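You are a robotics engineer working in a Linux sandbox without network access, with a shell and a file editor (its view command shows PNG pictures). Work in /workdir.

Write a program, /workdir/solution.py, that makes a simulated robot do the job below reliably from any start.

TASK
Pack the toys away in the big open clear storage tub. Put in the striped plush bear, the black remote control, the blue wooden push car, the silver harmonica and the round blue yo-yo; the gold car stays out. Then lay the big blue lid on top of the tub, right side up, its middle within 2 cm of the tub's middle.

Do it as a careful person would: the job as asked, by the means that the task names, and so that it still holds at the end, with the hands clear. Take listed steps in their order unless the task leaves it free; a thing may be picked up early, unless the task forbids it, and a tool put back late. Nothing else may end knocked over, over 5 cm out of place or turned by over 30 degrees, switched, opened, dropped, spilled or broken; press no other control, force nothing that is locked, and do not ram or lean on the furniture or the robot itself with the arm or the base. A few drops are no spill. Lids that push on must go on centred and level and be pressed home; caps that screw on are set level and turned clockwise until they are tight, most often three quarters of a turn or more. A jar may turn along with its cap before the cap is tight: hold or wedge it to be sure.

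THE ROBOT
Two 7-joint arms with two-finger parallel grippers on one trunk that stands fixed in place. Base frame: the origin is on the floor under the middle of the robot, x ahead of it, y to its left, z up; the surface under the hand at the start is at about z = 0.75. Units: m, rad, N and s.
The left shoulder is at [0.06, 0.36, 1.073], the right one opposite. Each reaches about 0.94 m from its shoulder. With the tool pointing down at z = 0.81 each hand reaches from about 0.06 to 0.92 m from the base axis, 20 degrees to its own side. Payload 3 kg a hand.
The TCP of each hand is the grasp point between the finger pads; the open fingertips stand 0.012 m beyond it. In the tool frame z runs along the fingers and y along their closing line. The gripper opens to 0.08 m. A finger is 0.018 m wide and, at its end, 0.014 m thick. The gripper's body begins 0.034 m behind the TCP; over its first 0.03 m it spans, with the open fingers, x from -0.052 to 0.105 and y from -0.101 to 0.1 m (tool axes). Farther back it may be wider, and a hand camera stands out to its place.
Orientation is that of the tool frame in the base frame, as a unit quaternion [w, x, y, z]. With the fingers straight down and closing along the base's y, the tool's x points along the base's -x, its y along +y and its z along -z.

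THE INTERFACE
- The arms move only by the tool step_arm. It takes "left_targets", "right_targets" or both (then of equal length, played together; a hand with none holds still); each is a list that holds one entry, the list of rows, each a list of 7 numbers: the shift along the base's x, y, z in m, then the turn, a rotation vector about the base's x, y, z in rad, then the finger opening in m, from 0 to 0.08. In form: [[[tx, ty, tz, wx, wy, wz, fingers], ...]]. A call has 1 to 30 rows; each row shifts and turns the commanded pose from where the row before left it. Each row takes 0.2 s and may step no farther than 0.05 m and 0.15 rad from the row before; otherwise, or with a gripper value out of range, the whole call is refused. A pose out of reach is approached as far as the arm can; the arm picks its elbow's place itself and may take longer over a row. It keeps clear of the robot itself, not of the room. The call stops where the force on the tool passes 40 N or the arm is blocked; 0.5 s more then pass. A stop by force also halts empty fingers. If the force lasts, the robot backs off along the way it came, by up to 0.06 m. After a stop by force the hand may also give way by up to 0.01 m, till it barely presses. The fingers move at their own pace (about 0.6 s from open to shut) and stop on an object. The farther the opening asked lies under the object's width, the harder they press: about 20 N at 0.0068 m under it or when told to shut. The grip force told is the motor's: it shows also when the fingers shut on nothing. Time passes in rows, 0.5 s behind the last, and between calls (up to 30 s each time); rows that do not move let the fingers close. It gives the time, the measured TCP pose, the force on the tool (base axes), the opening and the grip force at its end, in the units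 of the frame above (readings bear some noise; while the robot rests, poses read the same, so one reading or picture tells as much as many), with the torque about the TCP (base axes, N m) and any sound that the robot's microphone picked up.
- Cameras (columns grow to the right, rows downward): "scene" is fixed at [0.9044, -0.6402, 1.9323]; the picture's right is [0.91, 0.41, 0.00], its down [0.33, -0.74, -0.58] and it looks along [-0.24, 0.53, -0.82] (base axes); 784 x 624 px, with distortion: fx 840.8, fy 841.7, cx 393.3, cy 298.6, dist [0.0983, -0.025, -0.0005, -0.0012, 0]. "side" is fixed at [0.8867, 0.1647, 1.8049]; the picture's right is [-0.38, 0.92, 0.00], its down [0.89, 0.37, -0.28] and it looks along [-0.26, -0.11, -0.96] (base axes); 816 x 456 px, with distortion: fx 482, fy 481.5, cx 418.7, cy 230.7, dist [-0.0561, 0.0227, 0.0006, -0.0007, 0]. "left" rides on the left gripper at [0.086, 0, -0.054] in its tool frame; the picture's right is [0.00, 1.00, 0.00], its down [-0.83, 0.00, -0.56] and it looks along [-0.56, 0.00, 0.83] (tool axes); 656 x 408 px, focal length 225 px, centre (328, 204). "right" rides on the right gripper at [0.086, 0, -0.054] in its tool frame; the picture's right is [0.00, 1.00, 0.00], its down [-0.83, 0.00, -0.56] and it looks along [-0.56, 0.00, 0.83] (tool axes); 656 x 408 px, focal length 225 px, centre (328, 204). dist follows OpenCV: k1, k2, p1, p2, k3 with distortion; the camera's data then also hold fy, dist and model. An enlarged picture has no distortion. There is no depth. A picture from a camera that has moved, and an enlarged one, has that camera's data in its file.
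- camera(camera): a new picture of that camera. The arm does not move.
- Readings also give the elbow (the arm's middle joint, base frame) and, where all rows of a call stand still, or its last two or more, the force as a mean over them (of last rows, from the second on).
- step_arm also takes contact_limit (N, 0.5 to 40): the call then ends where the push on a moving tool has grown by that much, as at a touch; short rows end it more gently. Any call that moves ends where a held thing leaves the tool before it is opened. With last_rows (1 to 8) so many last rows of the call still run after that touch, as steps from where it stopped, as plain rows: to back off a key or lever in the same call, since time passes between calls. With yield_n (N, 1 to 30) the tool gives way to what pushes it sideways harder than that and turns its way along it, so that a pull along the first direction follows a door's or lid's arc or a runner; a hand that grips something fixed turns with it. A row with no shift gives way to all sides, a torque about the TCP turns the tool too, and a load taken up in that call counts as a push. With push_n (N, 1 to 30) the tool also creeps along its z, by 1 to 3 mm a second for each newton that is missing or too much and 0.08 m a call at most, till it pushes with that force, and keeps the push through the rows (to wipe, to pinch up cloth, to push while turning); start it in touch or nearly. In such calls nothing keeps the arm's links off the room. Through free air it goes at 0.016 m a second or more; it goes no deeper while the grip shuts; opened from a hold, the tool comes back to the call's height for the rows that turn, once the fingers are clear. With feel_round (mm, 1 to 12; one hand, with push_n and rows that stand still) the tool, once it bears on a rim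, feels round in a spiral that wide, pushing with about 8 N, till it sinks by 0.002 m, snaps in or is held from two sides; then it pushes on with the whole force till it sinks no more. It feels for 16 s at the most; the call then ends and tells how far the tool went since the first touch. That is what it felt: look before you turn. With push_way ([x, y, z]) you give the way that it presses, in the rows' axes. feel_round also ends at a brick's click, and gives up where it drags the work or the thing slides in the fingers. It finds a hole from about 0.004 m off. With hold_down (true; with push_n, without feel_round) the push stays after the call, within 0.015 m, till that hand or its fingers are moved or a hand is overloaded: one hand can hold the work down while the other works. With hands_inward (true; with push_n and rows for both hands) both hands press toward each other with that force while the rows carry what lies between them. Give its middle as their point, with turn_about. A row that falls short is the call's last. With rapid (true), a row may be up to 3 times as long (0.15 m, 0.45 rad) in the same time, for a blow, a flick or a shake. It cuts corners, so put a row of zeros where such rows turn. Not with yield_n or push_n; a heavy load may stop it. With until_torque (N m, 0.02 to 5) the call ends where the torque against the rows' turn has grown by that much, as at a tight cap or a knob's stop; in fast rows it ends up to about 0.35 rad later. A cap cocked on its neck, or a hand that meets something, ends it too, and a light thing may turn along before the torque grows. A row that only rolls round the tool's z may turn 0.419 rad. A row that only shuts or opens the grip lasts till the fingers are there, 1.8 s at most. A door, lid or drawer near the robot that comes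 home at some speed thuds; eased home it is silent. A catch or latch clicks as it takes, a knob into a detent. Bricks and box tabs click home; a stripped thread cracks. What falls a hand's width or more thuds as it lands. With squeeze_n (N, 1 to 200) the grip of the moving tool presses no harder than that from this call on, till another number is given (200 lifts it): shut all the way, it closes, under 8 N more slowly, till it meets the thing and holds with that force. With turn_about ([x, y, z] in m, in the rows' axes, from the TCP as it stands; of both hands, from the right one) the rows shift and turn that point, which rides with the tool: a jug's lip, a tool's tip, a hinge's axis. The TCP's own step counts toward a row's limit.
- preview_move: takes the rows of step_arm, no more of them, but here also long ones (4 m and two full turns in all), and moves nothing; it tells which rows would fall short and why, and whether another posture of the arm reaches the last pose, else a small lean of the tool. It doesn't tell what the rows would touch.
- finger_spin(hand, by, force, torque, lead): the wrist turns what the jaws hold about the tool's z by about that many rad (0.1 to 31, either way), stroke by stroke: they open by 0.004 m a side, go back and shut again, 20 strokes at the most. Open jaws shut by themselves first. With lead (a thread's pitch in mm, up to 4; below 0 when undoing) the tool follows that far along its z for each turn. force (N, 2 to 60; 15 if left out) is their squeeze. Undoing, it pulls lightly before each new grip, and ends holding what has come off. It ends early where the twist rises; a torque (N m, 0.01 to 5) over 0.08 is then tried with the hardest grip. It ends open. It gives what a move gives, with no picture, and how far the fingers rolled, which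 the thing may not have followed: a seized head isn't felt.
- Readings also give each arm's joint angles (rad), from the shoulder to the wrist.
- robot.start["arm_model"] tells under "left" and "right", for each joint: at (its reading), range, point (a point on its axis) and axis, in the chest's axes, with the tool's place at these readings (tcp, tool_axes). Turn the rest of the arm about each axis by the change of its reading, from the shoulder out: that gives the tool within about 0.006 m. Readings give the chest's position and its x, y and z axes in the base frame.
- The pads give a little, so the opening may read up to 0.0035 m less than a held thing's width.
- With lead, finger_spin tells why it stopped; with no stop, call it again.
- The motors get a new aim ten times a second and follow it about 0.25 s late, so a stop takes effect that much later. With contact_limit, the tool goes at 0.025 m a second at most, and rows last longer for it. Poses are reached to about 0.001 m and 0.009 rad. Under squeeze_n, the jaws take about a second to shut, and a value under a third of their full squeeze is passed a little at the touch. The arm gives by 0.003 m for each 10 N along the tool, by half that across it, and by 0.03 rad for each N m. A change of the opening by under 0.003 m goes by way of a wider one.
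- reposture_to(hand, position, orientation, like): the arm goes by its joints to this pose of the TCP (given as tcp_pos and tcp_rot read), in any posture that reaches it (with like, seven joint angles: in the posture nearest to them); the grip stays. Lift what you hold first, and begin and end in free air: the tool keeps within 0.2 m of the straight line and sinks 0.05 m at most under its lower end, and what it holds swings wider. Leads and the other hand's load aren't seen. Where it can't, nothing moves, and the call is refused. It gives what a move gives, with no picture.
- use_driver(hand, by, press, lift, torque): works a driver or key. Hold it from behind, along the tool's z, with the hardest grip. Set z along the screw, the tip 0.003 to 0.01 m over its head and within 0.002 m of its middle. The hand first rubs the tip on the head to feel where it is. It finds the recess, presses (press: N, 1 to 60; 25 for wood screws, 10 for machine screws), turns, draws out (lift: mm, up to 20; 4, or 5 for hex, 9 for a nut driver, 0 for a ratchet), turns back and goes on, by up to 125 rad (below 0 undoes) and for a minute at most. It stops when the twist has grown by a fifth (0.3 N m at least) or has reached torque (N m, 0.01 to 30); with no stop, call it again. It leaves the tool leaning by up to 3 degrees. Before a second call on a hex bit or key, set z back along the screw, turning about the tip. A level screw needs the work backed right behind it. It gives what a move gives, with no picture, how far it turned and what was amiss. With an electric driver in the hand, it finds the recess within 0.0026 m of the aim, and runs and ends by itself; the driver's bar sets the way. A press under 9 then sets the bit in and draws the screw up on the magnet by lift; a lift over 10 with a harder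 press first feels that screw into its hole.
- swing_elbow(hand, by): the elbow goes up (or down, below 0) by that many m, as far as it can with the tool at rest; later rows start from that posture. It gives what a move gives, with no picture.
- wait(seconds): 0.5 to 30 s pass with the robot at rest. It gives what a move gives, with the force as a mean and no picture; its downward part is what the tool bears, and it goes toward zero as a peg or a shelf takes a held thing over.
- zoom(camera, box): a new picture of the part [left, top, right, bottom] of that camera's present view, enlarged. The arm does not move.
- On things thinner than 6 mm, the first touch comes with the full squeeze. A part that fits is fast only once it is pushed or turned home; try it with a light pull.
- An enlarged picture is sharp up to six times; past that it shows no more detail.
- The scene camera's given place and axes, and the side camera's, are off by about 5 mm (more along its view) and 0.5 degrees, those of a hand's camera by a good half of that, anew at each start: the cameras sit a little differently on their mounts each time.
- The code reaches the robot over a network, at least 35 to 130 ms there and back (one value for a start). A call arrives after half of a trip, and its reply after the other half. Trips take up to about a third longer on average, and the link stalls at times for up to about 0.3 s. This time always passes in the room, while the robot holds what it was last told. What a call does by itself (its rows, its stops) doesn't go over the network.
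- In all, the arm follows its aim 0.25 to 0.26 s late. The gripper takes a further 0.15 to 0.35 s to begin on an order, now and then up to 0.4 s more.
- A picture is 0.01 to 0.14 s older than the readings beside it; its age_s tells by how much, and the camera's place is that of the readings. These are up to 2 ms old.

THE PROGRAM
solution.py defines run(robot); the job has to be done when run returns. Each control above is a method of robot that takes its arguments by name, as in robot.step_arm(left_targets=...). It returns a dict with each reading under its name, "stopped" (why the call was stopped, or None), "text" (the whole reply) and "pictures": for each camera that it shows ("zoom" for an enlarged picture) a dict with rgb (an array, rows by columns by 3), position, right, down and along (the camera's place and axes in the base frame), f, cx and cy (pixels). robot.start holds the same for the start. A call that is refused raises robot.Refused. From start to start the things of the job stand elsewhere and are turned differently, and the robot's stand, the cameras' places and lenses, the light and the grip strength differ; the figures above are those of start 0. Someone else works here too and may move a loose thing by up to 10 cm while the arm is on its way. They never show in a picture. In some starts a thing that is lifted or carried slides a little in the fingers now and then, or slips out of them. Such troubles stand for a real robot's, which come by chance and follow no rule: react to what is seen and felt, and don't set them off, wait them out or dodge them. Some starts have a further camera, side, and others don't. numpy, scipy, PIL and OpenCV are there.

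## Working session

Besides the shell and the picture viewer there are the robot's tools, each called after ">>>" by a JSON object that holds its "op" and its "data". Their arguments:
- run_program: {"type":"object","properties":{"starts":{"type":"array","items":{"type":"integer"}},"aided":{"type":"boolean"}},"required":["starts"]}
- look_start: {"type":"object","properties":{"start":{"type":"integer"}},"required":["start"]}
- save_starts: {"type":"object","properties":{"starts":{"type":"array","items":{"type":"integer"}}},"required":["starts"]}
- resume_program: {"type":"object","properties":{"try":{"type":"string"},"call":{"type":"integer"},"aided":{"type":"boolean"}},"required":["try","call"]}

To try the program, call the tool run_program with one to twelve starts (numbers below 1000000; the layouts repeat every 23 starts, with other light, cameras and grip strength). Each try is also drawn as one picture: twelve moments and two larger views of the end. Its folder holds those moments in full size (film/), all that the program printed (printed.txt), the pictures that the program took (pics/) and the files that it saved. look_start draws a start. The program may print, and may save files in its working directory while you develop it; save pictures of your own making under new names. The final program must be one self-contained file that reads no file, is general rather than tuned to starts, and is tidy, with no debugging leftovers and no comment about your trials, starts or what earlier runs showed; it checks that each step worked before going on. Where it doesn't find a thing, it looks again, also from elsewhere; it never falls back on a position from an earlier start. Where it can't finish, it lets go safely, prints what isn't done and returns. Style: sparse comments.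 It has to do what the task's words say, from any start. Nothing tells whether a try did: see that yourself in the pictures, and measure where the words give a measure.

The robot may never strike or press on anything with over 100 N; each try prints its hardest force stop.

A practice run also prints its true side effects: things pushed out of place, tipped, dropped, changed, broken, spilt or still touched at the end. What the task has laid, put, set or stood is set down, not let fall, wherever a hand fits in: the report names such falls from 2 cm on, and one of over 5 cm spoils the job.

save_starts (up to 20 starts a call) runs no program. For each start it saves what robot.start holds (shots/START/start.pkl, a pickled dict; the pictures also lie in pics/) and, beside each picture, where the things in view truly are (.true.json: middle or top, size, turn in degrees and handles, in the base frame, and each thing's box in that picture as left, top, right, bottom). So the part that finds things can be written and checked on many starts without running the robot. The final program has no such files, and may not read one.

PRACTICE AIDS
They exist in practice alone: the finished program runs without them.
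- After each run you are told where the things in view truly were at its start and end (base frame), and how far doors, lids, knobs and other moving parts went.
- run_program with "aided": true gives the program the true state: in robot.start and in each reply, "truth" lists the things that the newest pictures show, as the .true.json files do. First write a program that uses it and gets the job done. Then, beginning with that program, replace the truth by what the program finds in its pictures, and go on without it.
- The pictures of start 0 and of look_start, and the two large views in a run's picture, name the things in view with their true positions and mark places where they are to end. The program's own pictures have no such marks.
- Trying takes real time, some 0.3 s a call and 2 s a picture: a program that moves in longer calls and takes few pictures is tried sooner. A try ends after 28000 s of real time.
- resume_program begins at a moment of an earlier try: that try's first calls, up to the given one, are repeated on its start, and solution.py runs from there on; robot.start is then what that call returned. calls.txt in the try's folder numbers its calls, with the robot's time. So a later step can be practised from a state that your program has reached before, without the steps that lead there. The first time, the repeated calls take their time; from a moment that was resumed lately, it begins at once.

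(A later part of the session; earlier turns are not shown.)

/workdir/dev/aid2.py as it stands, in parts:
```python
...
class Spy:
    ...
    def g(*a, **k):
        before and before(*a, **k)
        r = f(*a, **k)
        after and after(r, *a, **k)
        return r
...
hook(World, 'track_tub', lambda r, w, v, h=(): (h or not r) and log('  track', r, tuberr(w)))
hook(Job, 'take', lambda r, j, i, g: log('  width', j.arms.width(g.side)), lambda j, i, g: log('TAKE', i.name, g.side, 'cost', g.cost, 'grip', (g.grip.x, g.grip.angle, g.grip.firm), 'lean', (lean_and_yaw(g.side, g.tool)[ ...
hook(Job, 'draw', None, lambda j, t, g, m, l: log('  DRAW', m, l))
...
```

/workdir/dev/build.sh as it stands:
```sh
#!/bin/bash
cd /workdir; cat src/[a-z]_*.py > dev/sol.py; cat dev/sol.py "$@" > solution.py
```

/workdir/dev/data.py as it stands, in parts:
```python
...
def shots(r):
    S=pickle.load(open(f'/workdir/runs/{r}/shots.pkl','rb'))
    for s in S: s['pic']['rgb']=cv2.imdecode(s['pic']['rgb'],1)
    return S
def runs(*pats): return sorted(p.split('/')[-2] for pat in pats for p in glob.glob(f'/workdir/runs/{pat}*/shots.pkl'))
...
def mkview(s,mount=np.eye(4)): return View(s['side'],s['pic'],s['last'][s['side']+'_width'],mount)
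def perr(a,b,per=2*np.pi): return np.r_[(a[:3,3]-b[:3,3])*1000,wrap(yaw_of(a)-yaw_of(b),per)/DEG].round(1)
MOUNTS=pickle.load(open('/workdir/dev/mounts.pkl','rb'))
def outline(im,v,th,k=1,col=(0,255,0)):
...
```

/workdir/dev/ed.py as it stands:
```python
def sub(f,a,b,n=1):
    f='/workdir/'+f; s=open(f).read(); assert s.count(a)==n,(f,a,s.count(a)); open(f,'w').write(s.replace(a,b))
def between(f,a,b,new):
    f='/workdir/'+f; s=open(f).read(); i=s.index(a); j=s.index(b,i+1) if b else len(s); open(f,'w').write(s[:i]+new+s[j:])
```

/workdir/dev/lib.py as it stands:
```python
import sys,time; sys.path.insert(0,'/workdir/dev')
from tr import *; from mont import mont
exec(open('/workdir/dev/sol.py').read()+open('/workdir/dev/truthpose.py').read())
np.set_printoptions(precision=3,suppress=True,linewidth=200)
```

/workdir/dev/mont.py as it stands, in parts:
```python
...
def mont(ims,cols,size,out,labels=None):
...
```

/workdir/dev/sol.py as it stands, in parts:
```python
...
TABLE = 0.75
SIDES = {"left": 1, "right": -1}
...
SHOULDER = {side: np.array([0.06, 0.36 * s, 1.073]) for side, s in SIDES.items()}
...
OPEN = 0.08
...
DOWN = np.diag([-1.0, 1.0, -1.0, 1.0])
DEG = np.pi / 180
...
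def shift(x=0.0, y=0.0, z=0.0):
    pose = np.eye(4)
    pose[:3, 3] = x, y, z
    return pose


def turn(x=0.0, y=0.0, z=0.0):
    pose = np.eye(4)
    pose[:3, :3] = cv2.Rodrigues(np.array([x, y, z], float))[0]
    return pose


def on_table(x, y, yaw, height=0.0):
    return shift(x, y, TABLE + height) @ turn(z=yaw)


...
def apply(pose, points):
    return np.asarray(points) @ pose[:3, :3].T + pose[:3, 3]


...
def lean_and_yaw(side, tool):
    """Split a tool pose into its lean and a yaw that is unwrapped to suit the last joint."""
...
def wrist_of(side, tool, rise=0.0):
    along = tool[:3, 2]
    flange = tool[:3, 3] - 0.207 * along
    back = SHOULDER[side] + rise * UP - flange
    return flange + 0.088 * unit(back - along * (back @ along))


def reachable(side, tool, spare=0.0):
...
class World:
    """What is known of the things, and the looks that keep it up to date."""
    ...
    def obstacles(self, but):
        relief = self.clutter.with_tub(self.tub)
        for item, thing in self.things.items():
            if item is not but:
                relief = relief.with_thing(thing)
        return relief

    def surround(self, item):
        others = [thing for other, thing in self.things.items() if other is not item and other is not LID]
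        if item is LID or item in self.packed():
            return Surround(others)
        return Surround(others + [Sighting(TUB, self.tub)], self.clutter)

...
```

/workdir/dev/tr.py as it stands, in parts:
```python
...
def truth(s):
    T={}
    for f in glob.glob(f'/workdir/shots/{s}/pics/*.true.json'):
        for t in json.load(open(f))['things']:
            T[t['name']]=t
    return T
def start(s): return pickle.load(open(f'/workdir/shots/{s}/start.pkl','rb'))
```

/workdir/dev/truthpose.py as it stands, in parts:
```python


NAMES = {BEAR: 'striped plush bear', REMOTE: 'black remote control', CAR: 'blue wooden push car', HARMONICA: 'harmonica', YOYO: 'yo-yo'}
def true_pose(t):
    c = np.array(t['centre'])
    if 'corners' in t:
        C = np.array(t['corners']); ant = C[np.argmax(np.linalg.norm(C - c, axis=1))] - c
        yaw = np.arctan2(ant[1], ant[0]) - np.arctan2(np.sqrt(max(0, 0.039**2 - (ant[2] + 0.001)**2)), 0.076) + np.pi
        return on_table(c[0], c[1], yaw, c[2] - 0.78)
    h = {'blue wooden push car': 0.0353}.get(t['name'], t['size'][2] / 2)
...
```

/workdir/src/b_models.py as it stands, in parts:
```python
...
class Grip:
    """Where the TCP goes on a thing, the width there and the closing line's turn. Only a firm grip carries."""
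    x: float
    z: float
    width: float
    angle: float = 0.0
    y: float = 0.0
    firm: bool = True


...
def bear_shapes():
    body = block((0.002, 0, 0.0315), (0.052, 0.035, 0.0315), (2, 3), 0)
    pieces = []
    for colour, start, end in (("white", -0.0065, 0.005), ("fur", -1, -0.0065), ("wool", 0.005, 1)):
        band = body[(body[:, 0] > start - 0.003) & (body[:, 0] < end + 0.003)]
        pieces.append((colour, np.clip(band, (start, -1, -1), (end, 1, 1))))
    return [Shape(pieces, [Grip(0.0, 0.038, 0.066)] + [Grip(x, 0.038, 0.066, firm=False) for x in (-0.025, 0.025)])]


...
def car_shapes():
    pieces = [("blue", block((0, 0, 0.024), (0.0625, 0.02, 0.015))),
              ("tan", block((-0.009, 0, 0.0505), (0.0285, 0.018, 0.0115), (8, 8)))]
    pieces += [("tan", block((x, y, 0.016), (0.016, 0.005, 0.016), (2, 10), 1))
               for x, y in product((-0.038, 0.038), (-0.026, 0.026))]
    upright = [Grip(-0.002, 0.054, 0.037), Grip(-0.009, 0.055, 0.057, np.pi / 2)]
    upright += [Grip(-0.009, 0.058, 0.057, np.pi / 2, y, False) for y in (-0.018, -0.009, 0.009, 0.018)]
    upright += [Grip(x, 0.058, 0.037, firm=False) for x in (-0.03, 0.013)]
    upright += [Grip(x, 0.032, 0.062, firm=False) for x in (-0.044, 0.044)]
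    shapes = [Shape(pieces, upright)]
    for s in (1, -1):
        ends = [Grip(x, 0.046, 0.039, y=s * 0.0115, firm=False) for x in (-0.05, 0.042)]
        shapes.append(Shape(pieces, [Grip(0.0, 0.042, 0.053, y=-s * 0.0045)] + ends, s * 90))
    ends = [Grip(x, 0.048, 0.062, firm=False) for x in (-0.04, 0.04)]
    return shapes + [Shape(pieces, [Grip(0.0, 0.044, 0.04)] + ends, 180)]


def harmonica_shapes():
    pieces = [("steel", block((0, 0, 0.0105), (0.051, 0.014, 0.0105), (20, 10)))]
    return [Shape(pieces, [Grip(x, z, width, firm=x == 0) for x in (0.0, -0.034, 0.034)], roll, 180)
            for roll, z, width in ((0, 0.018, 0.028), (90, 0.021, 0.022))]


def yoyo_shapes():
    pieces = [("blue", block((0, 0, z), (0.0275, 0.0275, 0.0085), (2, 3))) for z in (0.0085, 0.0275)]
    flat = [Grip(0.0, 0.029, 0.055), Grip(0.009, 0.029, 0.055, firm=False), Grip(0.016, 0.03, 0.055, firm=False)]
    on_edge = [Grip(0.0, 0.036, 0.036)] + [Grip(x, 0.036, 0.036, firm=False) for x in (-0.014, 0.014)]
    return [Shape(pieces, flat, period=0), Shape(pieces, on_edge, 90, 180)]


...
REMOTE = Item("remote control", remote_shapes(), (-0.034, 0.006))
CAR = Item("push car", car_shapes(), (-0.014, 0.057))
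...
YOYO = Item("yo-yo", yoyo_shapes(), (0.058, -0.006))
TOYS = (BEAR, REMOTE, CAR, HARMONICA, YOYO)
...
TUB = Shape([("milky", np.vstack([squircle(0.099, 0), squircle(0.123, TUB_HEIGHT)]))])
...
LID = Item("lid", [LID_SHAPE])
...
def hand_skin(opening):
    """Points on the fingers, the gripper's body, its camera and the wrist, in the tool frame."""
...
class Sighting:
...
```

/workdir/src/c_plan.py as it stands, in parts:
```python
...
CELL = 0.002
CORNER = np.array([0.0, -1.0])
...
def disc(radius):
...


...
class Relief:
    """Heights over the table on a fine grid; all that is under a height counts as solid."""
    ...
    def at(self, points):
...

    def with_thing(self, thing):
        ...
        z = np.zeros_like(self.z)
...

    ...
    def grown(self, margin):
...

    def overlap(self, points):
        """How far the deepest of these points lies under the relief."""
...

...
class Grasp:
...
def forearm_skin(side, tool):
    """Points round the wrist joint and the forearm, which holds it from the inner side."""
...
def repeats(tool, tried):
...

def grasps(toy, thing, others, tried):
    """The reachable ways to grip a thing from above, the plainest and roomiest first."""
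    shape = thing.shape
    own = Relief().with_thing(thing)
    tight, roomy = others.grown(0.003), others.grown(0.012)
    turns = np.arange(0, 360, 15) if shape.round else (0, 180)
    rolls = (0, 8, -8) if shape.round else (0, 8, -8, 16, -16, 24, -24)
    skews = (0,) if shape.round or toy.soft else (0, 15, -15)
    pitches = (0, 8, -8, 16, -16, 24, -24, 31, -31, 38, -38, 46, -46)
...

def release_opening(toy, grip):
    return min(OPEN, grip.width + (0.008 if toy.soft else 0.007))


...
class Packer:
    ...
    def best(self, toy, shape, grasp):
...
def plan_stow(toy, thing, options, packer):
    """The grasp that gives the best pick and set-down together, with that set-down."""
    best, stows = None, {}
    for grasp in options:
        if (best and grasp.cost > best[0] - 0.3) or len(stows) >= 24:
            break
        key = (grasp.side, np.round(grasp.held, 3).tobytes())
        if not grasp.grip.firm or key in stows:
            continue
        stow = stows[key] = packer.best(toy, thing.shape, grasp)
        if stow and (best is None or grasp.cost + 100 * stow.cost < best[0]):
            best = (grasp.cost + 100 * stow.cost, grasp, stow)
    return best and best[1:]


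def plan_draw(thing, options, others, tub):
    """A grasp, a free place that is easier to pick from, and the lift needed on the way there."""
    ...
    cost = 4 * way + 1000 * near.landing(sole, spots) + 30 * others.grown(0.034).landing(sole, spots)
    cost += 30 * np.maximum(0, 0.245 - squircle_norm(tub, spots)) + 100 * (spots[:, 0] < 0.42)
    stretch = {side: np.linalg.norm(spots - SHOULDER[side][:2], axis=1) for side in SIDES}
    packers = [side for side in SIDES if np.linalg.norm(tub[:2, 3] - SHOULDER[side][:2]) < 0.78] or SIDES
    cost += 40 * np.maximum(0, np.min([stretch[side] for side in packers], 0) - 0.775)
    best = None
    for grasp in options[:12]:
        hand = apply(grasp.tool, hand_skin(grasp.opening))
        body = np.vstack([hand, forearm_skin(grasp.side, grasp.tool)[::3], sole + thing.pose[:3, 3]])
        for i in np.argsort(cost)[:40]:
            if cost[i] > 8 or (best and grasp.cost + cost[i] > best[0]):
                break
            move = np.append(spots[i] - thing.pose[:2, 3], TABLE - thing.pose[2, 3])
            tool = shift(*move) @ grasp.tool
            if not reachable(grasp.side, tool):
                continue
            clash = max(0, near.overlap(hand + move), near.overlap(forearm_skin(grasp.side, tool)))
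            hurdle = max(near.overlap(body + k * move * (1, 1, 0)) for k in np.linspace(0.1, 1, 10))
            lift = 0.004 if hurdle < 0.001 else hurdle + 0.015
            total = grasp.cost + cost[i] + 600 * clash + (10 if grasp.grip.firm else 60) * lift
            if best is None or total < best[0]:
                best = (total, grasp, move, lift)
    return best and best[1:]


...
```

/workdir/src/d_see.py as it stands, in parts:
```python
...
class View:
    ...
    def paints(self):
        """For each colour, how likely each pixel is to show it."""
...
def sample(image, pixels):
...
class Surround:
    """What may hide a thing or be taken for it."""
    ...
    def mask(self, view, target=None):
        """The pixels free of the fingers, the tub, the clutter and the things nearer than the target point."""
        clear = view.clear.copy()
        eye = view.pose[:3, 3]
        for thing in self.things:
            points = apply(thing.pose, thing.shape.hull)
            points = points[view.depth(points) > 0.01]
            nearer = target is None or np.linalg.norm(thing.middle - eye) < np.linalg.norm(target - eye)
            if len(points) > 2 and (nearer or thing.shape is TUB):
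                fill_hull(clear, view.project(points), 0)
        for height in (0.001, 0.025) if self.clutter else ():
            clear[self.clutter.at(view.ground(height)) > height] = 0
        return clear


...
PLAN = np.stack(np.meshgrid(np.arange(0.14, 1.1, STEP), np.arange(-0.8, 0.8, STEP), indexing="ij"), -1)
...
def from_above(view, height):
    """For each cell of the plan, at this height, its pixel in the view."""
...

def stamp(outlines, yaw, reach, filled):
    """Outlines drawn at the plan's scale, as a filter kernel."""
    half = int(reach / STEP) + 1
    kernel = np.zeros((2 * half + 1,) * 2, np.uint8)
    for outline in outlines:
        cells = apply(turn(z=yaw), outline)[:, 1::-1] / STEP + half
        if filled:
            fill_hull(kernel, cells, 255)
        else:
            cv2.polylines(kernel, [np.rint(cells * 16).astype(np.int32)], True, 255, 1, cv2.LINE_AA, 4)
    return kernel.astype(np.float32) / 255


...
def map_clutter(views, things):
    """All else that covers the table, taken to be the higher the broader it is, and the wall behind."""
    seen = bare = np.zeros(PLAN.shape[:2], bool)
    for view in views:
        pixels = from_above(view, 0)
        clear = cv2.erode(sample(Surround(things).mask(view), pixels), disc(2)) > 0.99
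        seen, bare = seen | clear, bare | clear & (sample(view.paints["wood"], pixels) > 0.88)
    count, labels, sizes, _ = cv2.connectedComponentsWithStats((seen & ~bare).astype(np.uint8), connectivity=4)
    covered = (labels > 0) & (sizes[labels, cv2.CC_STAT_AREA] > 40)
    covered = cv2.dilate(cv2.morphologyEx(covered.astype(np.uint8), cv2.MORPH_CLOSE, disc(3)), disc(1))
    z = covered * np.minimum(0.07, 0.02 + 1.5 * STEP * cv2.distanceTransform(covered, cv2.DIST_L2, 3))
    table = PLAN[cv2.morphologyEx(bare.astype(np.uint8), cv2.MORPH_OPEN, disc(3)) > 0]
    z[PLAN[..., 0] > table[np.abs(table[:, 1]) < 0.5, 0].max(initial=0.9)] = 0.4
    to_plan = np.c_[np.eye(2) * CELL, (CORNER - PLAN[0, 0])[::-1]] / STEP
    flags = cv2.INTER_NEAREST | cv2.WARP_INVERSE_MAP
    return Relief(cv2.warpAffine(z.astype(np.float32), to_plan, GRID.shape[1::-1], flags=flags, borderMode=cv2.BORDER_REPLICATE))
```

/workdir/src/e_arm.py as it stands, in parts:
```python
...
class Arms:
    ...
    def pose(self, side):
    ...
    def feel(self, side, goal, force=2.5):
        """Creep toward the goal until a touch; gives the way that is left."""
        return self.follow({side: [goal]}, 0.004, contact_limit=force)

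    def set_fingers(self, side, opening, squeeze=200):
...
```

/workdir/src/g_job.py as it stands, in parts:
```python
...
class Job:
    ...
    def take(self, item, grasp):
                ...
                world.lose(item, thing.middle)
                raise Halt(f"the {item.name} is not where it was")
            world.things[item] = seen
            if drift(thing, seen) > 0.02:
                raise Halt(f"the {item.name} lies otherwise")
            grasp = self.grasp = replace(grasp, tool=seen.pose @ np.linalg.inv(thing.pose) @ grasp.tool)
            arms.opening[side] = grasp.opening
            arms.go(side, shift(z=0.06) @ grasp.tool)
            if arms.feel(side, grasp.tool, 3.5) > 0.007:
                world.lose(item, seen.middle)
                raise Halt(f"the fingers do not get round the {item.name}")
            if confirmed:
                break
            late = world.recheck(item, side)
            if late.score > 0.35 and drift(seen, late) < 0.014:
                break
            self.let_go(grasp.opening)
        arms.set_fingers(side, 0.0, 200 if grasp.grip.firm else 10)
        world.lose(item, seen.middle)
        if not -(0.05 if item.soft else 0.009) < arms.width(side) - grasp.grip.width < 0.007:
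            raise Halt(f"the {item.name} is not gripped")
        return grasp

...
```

View /workdir/v/r87.png

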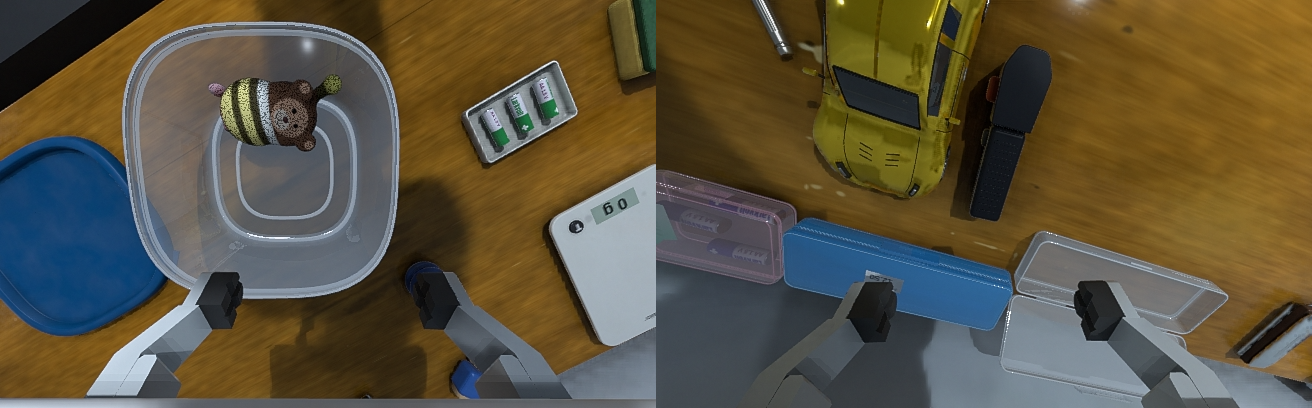

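```bash
cd /workdir; cat > /tmp/c10.py <<'E'
import sys; sys.path.insert(0,'dev')
from data import *
R=[]
for r in runs('008','009','010','011','012','013','015'):
    for s in pickle.load(open(f'runs/{r}/shots.pkl','rb')):
        L=s.get('last') or s.get('reading'); side=s['side']
        if not L or side not in SIDES: continue
        tool=shift(*L[side+'_tcp_pos']); tool[:3,:3]=Rotation.from_quat(np.roll(L[side+'_tcp_rot'],-1)).as_matrix()
        R.append((np.linalg.norm(wrist_of(side,tool)-SHOULDER[side]),r,side,np.array(L[side+'_joint angles']),tool[:3,3]))
R.sort(key=lambda x:-x[0])
for x in R[:14]: print('%.4f'%x[0],*x[1:])
am=start(0)['arm_model']['left']
print(am if len(str(am))<1500 else str(am)[:1500])
E
python /tmp/c10.py
```

```text
Traceback (most recent call last):
  File "/tmp/c10.py", line 6, in <module>
    L=s.get('last') or s.get('reading'); side=s['side']
                                              ~^^^^^^^^
KeyError: 'side'
```

```bash
cd /workdir; sed -i "s/side=s\['side'\]/side=s.get('side')/" /tmp/c10.py; python /tmp/c10.py
```

```text
0.7169 013_start74 left [ 0.269  1.412  0.274  0.63  -0.122  0.895 -0.665] [0.833 0.035 0.77 ]
0.7158 012_start49 right [ 0.159  1.391  0.325  0.66  -0.075  0.991 -1.129] [ 0.837 -0.095  0.769]
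0.7150 012_start47 left [ 0.216  1.393  0.     0.688  0.068  0.649 -0.154] [0.904 0.17  0.779]
0.7146 008_start16 left [ 0.272  1.45   0.227  0.641 -0.764  0.473 -2.374] [0.893 0.048 0.795]
0.7146 012_start49 left [ 0.258  1.456  0.271  0.698  0.033  0.386 -0.494] [0.881 0.031 0.779]
0.7144 011_start49 left [ 0.113  1.281 -0.175  0.698  0.18   1.175  0.675] [0.859 0.327 0.804]
0.7142 011_start47 left [ 0.024  1.398 -0.044  0.66   0.724  0.644 -1.114] [0.937 0.322 0.8  ]
0.7141 011_start64 left [ 0.309  1.333 -0.262  0.714 -0.082  0.819 -2.218] [0.902 0.228 0.807]
0.7141 008_start16 left [ 0.274  1.449  0.284  0.63  -0.883  0.511 -2.519] [0.888 0.034 0.802]
0.7137 013_start85 left [ 0.091  1.525  0.648  0.691 -0.471  0.433 -3.316] [0.883 0.039 0.782]
0.7133 011_start47 right [ 0.405  1.381 -0.042  0.696  0.661  0.885 -1.412] [0.812 0.011 0.768]
0.7132 013_start78 left [ 0.628  1.4   -0.469  0.733 -0.086  0.92   1.435] [0.835 0.081 0.769]
0.7131 011_start49 left [ 0.119  1.122 -0.188  0.728  0.176  1.304  0.672] [0.859 0.329 0.906]
0.7128 011_start58 right [ 0.44   1.335 -0.094  0.737 -0.197  0.892  1.518] [ 0.836 -0.068  0.773]
{'at': [0.12078, -0.18466, 0.09913, 2.11604, 0.01955, 1.20951, 0.21118], 'range': [[-2.86234, 2.86234], [-1.72788, 1.72788], [-2.86234, 2.86234], [0.10472, 3.03687], [-2.86234, 2.86234], [-0.57596, 3.12414], [-3.64774, 2.07694]], 'point': [[0.06, 0.36, 0.0], [0.06, 0.36, 0.0], [0.0024, 0.367, 0.3106], [0.0815, 0.3492, 0.3257], [0.4609, 0.2661, 0.2671], [0.4609, 0.2661, 0.2671], [0.5469, 0.2477, 0.1601]], 'axis': [[0.0, 0.0, -1.0], [0.1204, 0.9927, 0.0], [0.1823, -0.0221, -0.983], [0.2165, 0.9761, 0.0182], [-0.9146, 0.1962, 0.3535], [0.2098, 0.9778, -0.0001], [0.0001, 0.0, 1.0]], 'slides': [False, False, False, False, False, False, False], 'tcp': [0.5469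, 0.2477, 0.0601], 'tool_axes': [[-1.0, 0.0002, 0.0001], [0.0002, 1.0, 0.0], [-0.0001, 0.0, -1.0]]}
```

```bash
cd /workdir; cat > /tmp/e3.py <<'E'
import sys,re; sys.path.insert(0,'/workdir/dev')
from ed import *
f='src/b_models.py'
sub(f,'''    """Where the TCP goes on a thing, the width there and the closing line's turn. Only a firm grip carries."""''',
'''    """Where the TCP goes on a thing, the width there and the closing line's turn. A risky grip only draws it nearer."""''')
sub(f,'    firm: bool = True\n','    risk: float = 0.0\n    leeway: float = 0.007\n')
sub(f,'''    flat = [Grip(0.0, 0.029, 0.055), Grip(0.009, 0.029, 0.055, firm=False), Grip(0.016, 0.03, 0.055, firm=False)]
''','''    # Pinched too far short of its middle, it squirts away.
    flat = [Grip(x, 0.029, 0.055, risk=risk, leeway=min(0.007, 0.0195 - x))
            for x, risk in ((0.0, 0), (0.006, 2), (0.01, 2.6), (0.013, 3.6), (0.015, 5.5), (0.017, 9))]
''')
sub(f,'firm=x == 0','risk=2 * (x != 0)')
sub(f,'Grip(-0.009, 0.058, 0.057, np.pi / 2, y, False)','Grip(-0.009, 0.058, 0.057, np.pi / 2, y, 2 + 60 * abs(y))')
s=open('/workdir/'+f).read().replace('firm=False','risk=2'); open('/workdir/'+f,'w').write(s)
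f='src/c_plan.py'
between(f,'def grasps(','def release_opening','''def approaches(toy, thing):
    """The reachable tool poses for each grip, with how the thing then sits in the hand and a cost for leaning."""
    shape = thing.shape
    turns = np.arange(0, 360, 10) if shape.round else (0, 180)
    rolls = (0, 8, -8) if shape.round else (0, 8, -8, 16, -16, 24, -24)
    skews = (0,) if shape.round or toy.soft else (0, 15, -15)
    pitches = [0] + [s * pitch for pitch in (8, 16, 24, 30, 34, 38, 42, 46) for s in (1, -1)]
    for half_turn, roll, skew, pitch in product(turns, rolls, skews, pitches):
        lying = thing.pose @ turn(z=half_turn * DEG) if shape.round else thing.pose
        pitched = turn(y=pitch * DEG) @ DOWN
        attitude = turn(z=skew * DEG) @ turn(x=roll * DEG) @ pitched
        cost = abs(pitch) / 16 + abs(roll) / (16 if toy.soft else 5) + abs(skew) / 5
        sides = list(SIDES)
        for grip in shape.grips:
            square = shift(grip.x, grip.y, grip.z) @ turn(z=0 if shape.round else grip.angle + half_turn * DEG)
            tool = lying @ square @ attitude
            for side in [side for side in sides if reachable(side, tool)]:
                # A hard thing squares itself to the pads as they shut.
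                held = np.linalg.inv(square @ (attitude if toy.soft else pitched))
                yield Grasp(side, tool, held, grip, OPEN, cost + grip.risk + 0.6 * (not reachable(side, tool, 0.006)))
                if shape.round:
                    sides.remove(side)


def grasps(toy, thing, others, tried):
    """The ways to grip a thing from above, the plainest and roomiest first."""
    own = Relief().with_thing(thing)
    tight, roomy = others.grown(0.003), others.grown(0.012)
    sole = apply(thing.pose, thing.shape.sole)
    wedged = max(0, tight.overlap(sole))
    found = []
    for grasp in approaches(toy, thing):
        options = []
        for slack, slack_cost in ((0.024, 0.0), (0.012, 0.7)):
            opening = min(OPEN, grasp.grip.width + slack)
            hand = apply(grasp.tool, hand_skin(opening))
            if own.overlap(hand) <= (0.012 if toy.soft else -0.001) and hand[:, 2].min() > TABLE + 0.002:
                squeeze = 600 * max(0, tight.overlap(hand) + 0.002) + min(1, 100 * max(0, roomy.overlap(hand) + 0.003))
                options.append((slack_cost + squeeze, opening))
        if options:
            cost, opening = min(options)
            squared = np.c_[apply(grasp.tool @ grasp.held, thing.shape.sole)[:, :2], sole[:, 2]]
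            cost += 300 * max(0, tight.overlap(squared) - wedged)
            cost += 600 * max(0, roomy.overlap(forearm_skin(grasp.side, grasp.tool))) + repeats(grasp.tool, tried)
            found.append(replace(grasp, opening=opening, cost=grasp.cost + cost))
    return sorted(found, key=lambda grasp: grasp.cost)


''')
sub(f,'''sole + thing.pose[:3, 3]])
''','''sole + thing.pose[:3, 3]])
        body = body[near.at(body) + TABLE < body[:, 2] + 0.001]
''')
sub(f,'''            total = grasp.cost + cost[i] + 600 * clash + (10 if grasp.grip.firm else 60) * lift
            if best is None or total < best[0]:''','''            total = grasp.cost + cost[i] + 600 * clash + (10 + 20 * grasp.grip.risk ** 2) * (lift - 0.004)
            if lift < 0.14 and (best is None or total < best[0]):''')
f='src/d_see.py'
between(f,'    seen = bare = np.zeros','    covered = (labels','''    seen = bare = np.zeros(PLAN.shape[:2], bool)
    votes = np.zeros((2, *seen.shape))
    for view in views:
        mask = Surround(things).mask(view)
        for vote, height in zip(votes, (0.025, 0)):
            pixels = from_above(view, height)
            clear, wood = cv2.erode(sample(mask, pixels), disc(2)) > 0.99, sample(view.paints["wood"], pixels)
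            vote += clear * (0.6 - wood) * steepness(view) ** 2
        seen, bare = seen | clear, bare | clear & (wood > 0.88)
    # Glossy flanks mirror the wood, so the steeper views can outvote a slanting one.
    bare &= votes.min(0) <= 0
    _, labels, sizes, _ = cv2.connectedComponentsWithStats((seen & ~bare).astype(np.uint8), connectivity=4)
''')
sub(f,'''        eye = view.pose[:3, 3]
        steep = 1 / (1 + np.square(PLAN - eye[:2]).sum(2) / (eye[2] - TABLE) ** 2).astype(np.float32)
        weight = sample(surround.mask(view, eye), pixels) * steep
''','''        weight = sample(surround.mask(view, view.pose[:3, 3]), pixels) * steepness(view)
''')
sub(f,'''def stamp(''','''def steepness(view):
    eye = view.pose[:3, 3]
    return 1 / (1 + np.square(PLAN - eye[:2]).sum(2) / (eye[2] - TABLE) ** 2).astype(np.float32)


def stamp(''')
sub('src/e_arm.py','''gives the way that is left."""
''','''gives the way that is left."""
        self.aim[side] = self.pose(side)
''')
f='src/g_job.py'
sub(f,'3.5) > 0.007:','3.5) > grasp.grip.leeway:')
sub(f,'200 if grasp.grip.firm else 10','10 if grasp.grip.risk else 200')
sub('src/c_plan.py','if not grasp.grip.firm or key','if grasp.grip.risk or key')
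sub('dev/aid2.py','g.grip.firm','g.grip.risk')
E
python /tmp/e3.py; grep -n firm src/*.py; dev/build.sh dev/truthpose.py dev/aid2.py
cat >> dev/data.py <<'E'
ITEMS={i.name:i for i in (*TOYS,LID)}
def world_at(r,idx):
    S=shots(r); MM=pickle.load(open('/workdir/dev/m13.pkl','rb')); w=World(None,None); w.mounts=MM.get(r) or S[-1]['mounts']
    things=lambda s:{ITEMS[n]:Sighting(ITEMS[n].shapes[k],p) for n,(k,p) in s['things'].items()}
    s=next(s for s in S if 'inspect' in s['tag'])
    w.clutter=map_clutter([mkview(x,w.mounts[x['side']]) for x in S[:8]],[*things(s).values(),Sighting(TUB,s['tub'])])
    w.things,w.tub=things(S[idx]),S[idx]['tub']
    return w,S
def gs(g): return '%s c%.1f x%.3f z%.3f r%.1f op%.3f lean%s'%(g.side,g.cost,g.grip.x,g.grip.z,g.grip.risk,g.opening,(lean_and_yaw(g.side,g.tool)[0][:2]/DEG).round())
def relief_im(cl,truth):
    im=cv2.applyColorMap(np.clip(cl.z/0.08*255,0,255).astype(np.uint8),cv2.COLORMAP_JET)[:,:,::-1].copy()
    for n,t in truth.items():
        if 'size' in t and 'yaw' in t:
            box=apply(on_table(*t['centre'][:2],t['yaw']*DEG),np.array([(1,1,0),(1,-1,0),(-1,-1,0),(-1,1,0)])*np.array(t['size'])/2)
            cv2.polylines(im,[np.rint((box[:,:2]-CORNER)/CELL)[:,::-1].astype(np.int32)],True,(255,255,255))
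    return im[100:520,150:900][::-1,::-1]
E
cat > /tmp/c11.py <<'E'
import sys; sys.path.insert(0,'dev')
from data import *
ims=[]
for r,idx,toy in (('013_start85',30,YOYO),('013_start84',49,YOYO),('013_start87',15,REMOTE),('013_start87',33,CAR),('015_start8',12,REMOTE)):
    w,S=world_at(r,idx) if r[2]=='3' else (None,None)
    if not w: continue
    ims.append(relief_im(w.clutter,S[11]['truth']))
    for d in ((0,0),(.002,0),(.006,0),(.012,0))[:4 if toy is YOYO else 1]:
        th=replace(w.things[toy],pose=shift(*d)@w.things[toy].pose); t=time.time(); o=w.obstacles(toy); G=grasps(toy,th,o,[]); t1=time.time()-t
        D=plan_draw(th,G,o,w.tub)
        print(r,toy.name,th.pose[:2,3],len(G),'%.1fs'%t1,[gs(g) for g in G[:2]],'\n     DRAW',D and (gs(D[0]),D[1],D[2]))
mont(ims[:3],2,(750,420),'v/cl.png')
E
python /tmp/c11.py
```

```text
src/g_job.py:65:        for confirmed in (False, True):
src/g_job.py:80:            if confirmed:
013_start85 yo-yo [0.897 0.031] 43 0.5s ['left c9.8 x0.015 z0.029 r5.5 op0.079 lean[-10. -33.]', 'left c9.8 x0.015 z0.029 r5.5 op0.079 lean[-17. -30.]'] 
     DRAW ('left c9.8 x0.015 z0.029 r5.5 op0.079 lean[-12. -33.]', array([-0.137, -0.101,  0.   ]), np.float64(0.0183269042836509))
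013_start85 yo-yo [0.899 0.031] 37 0.5s ['left c12.0 x0.013 z0.029 r3.6 op0.079 lean[-18. -34.]', 'left c12.1 x0.013 z0.029 r3.6 op0.079 lean[-12. -36.]'] 
     DRAW ('left c12.1 x0.013 z0.029 r3.6 op0.079 lean[-12. -36.]', array([-0.139, -0.111,  0.   ]), np.float64(0.030205050653712248))
013_start85 yo-yo [0.903 0.031] 26 0.5s ['left c17.4 x0.017 z0.029 r9.0 op0.079 lean[-18. -34.]', 'left c17.5 x0.017 z0.029 r9.0 op0.079 lean[-12. -36.]'] 
     DRAW ('left c24.2 x0.013 z0.029 r3.6 op0.079 lean[-13. -40.]', array([-0.143, -0.111,  0.   ]), np.float64(0.04624196554464065))
013_start85 yo-yo [0.909 0.031] 5 0.5s ['left c39.0 x0.017 z0.029 r9.0 op0.079 lean[-21. -41.]', 'left c41.9 x0.017 z0.029 r9.0 op0.079 lean[-14. -44.]'] 
     DRAW ('left c56.4 x0.017 z0.029 r9.0 op0.079 lean[ -8. -46.]', array([-0.149, -0.111,  0.   ]), np.float64(0.0502439141971147))
013_start84 yo-yo [0.898 0.018] 26 0.5s ['left c6.8 x0.013 z0.029 r3.6 op0.079 lean[-20. -37.]', 'left c6.8 x0.013 z0.029 r3.6 op0.079 lean[-13. -40.]'] 
     DRAW ('left c6.8 x0.013 z0.029 r3.6 op0.079 lean[-13. -40.]', array([-0.128, -0.078,  0.   ]), 0.004)
013_start84 yo-yo [0.9   0.018] 18 0.5s ['left c7.1 x0.013 z0.029 r3.6 op0.079 lean[-22. -41.]', 'left c8.7 x0.013 z0.029 r3.6 op0.079 lean[-20. -42.]'] 
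     DRAW ('left c8.7 x0.015 z0.029 r5.5 op0.079 lean[-13. -40.]', array([-0.13 , -0.078,  0.   ]), 0.004)
013_start84 yo-yo [0.904 0.018] 6 0.5s ['left c12.5 x0.017 z0.029 r9.0 op0.079 lean[-22. -41.]', 'left c14.1 x0.017 z0.029 r9.0 op0.079 lean[-20. -42.]'] 
     DRAW ('left c29.7 x0.017 z0.029 r9.0 op0.079 lean[ -9. -46.]', array([-0.124, -0.098,  0.   ]), 0.004)
013_start84 yo-yo [0.91  0.018] 0 0.4s [] 
     DRAW None
013_start87 remote control [ 0.772 -0.354] 199 0.4s ['right c12.7 x0.024 z0.022 r0.0 op0.036 lean[-8. -1.]', 'right c12.7 x0.024 z0.022 r0.0 op0.036 lean[-8. -1.]'] 
     DRAW ('right c12.7 x0.024 z0.022 r0.0 op0.036 lean[-8. -1.]', array([-0.032,  0.034,  0.   ]), np.float64(0.019490104800235816))
013_start87 push car [0.899 0.225] 715 1.1s ['left c3.0 x0.044 z0.032 r2.0 op0.080 lean[  9. -13.]', 'left c3.5 x0.044 z0.032 r2.0 op0.080 lean[ 14. -20.]'] 
     DRAW ('left c3.0 x0.044 z0.032 r2.0 op0.080 lean[  9. -13.]', array([-0.079,  0.025,  0.   ]), 0.004)
```

View /workdir/v/cl.png

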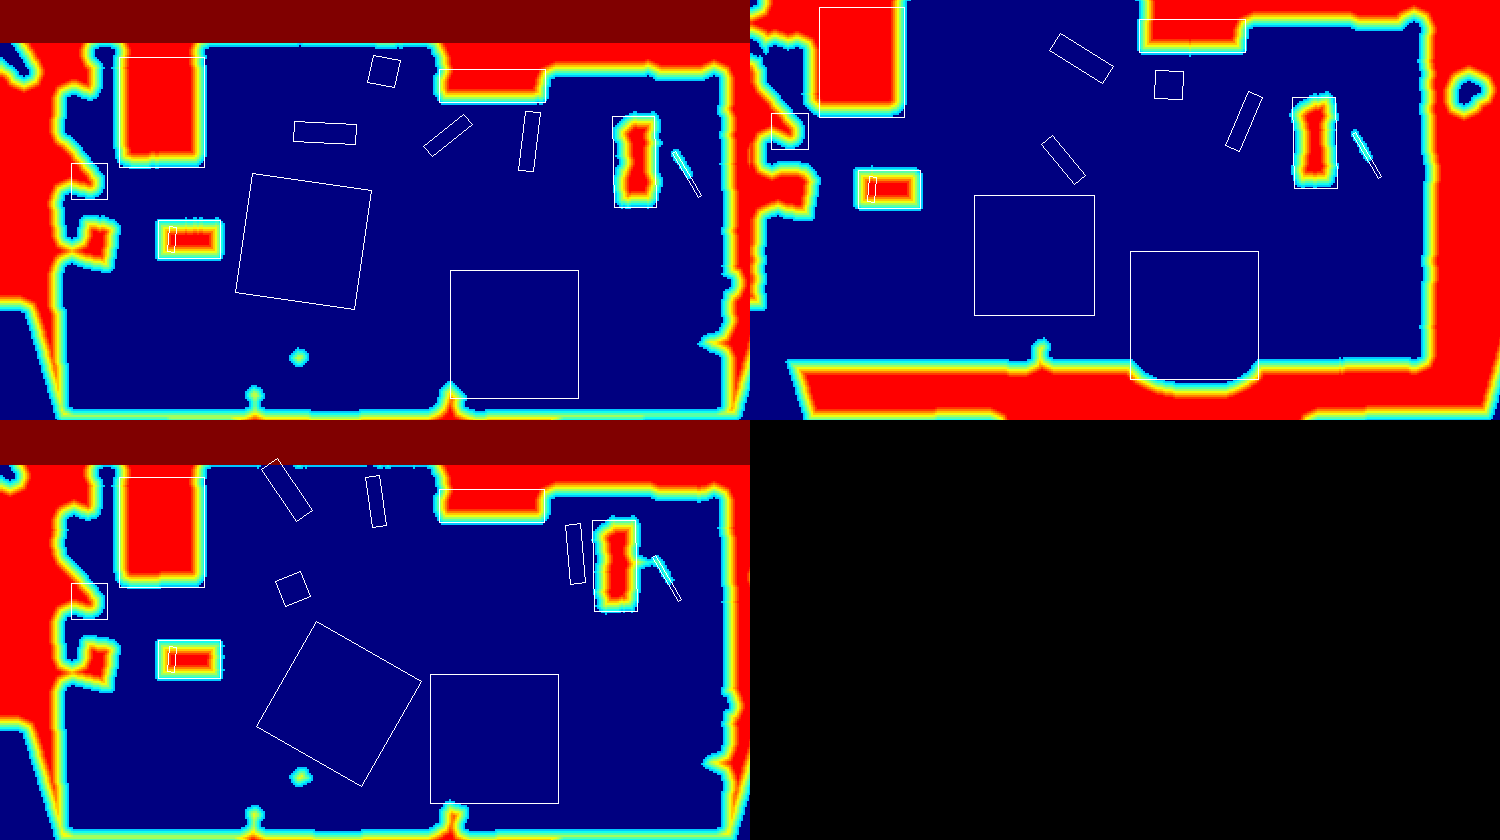

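```bash
cd /workdir; cat > /tmp/e4.py <<'E'
import sys,re; sys.path.insert(0,'/workdir/dev')
from ed import *
f='src/c_plan.py'
sub(f,'lift = 0.004 if hurdle < 0.001 else hurdle + 0.015','lift = 0.0015 if hurdle < 0.001 else hurdle + 0.015 / (1 + grasp.grip.risk)')
sub(f,' * (lift - 0.004)',' * lift')
sub('src/b_models.py','(0.015, 5.5), (0.017, 9)','(0.0145, 4.8), (0.016, 6.5), (0.0175, 10)')
E
python /tmp/e4.py; dev/build.sh dev/truthpose.py dev/aid2.py; python /tmp/c11.py | grep DRAW
```

```text
     DRAW ('left c9.1 x0.015 z0.029 r4.8 op0.079 lean[-12. -33.]', array([-0.137, -0.101,  0.   ]), np.float64(0.005920816283943664))
     DRAW ('left c12.1 x0.013 z0.029 r3.6 op0.079 lean[-12. -36.]', array([-0.139, -0.111,  0.   ]), np.float64(0.018465920218929642))
     DRAW ('left c18.1 x0.016 z0.029 r6.5 op0.079 lean[-12. -37.]', array([-0.143, -0.111,  0.   ]), np.float64(0.019613063200431213))
     DRAW ('left c57.4 x0.018 z0.029 r10.0 op0.079 lean[ -8. -46.]', array([-0.149, -0.111,  0.   ]), np.float64(0.03658853186026014))
     DRAW ('left c6.8 x0.013 z0.029 r3.6 op0.079 lean[-13. -40.]', array([-0.128, -0.078,  0.   ]), 0.0015)
     DRAW ('left c9.7 x0.016 z0.029 r6.5 op0.079 lean[-13. -40.]', array([-0.12 , -0.098,  0.   ]), 0.0015)
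     DRAW ('left c15.1 x0.018 z0.029 r10.0 op0.079 lean[-27. -38.]', array([-0.124, -0.098,  0.   ]), 0.0015)
     DRAW None
     DRAW ('right c12.7 x0.024 z0.022 r0.0 op0.036 lean[-8. -1.]', array([-0.032,  0.034,  0.   ]), np.float64(0.019490104800235816))
     DRAW ('left c3.0 x0.044 z0.032 r2.0 op0.080 lean[  9. -13.]', array([-0.079,  0.025,  0.   ]), 0.0015)
```

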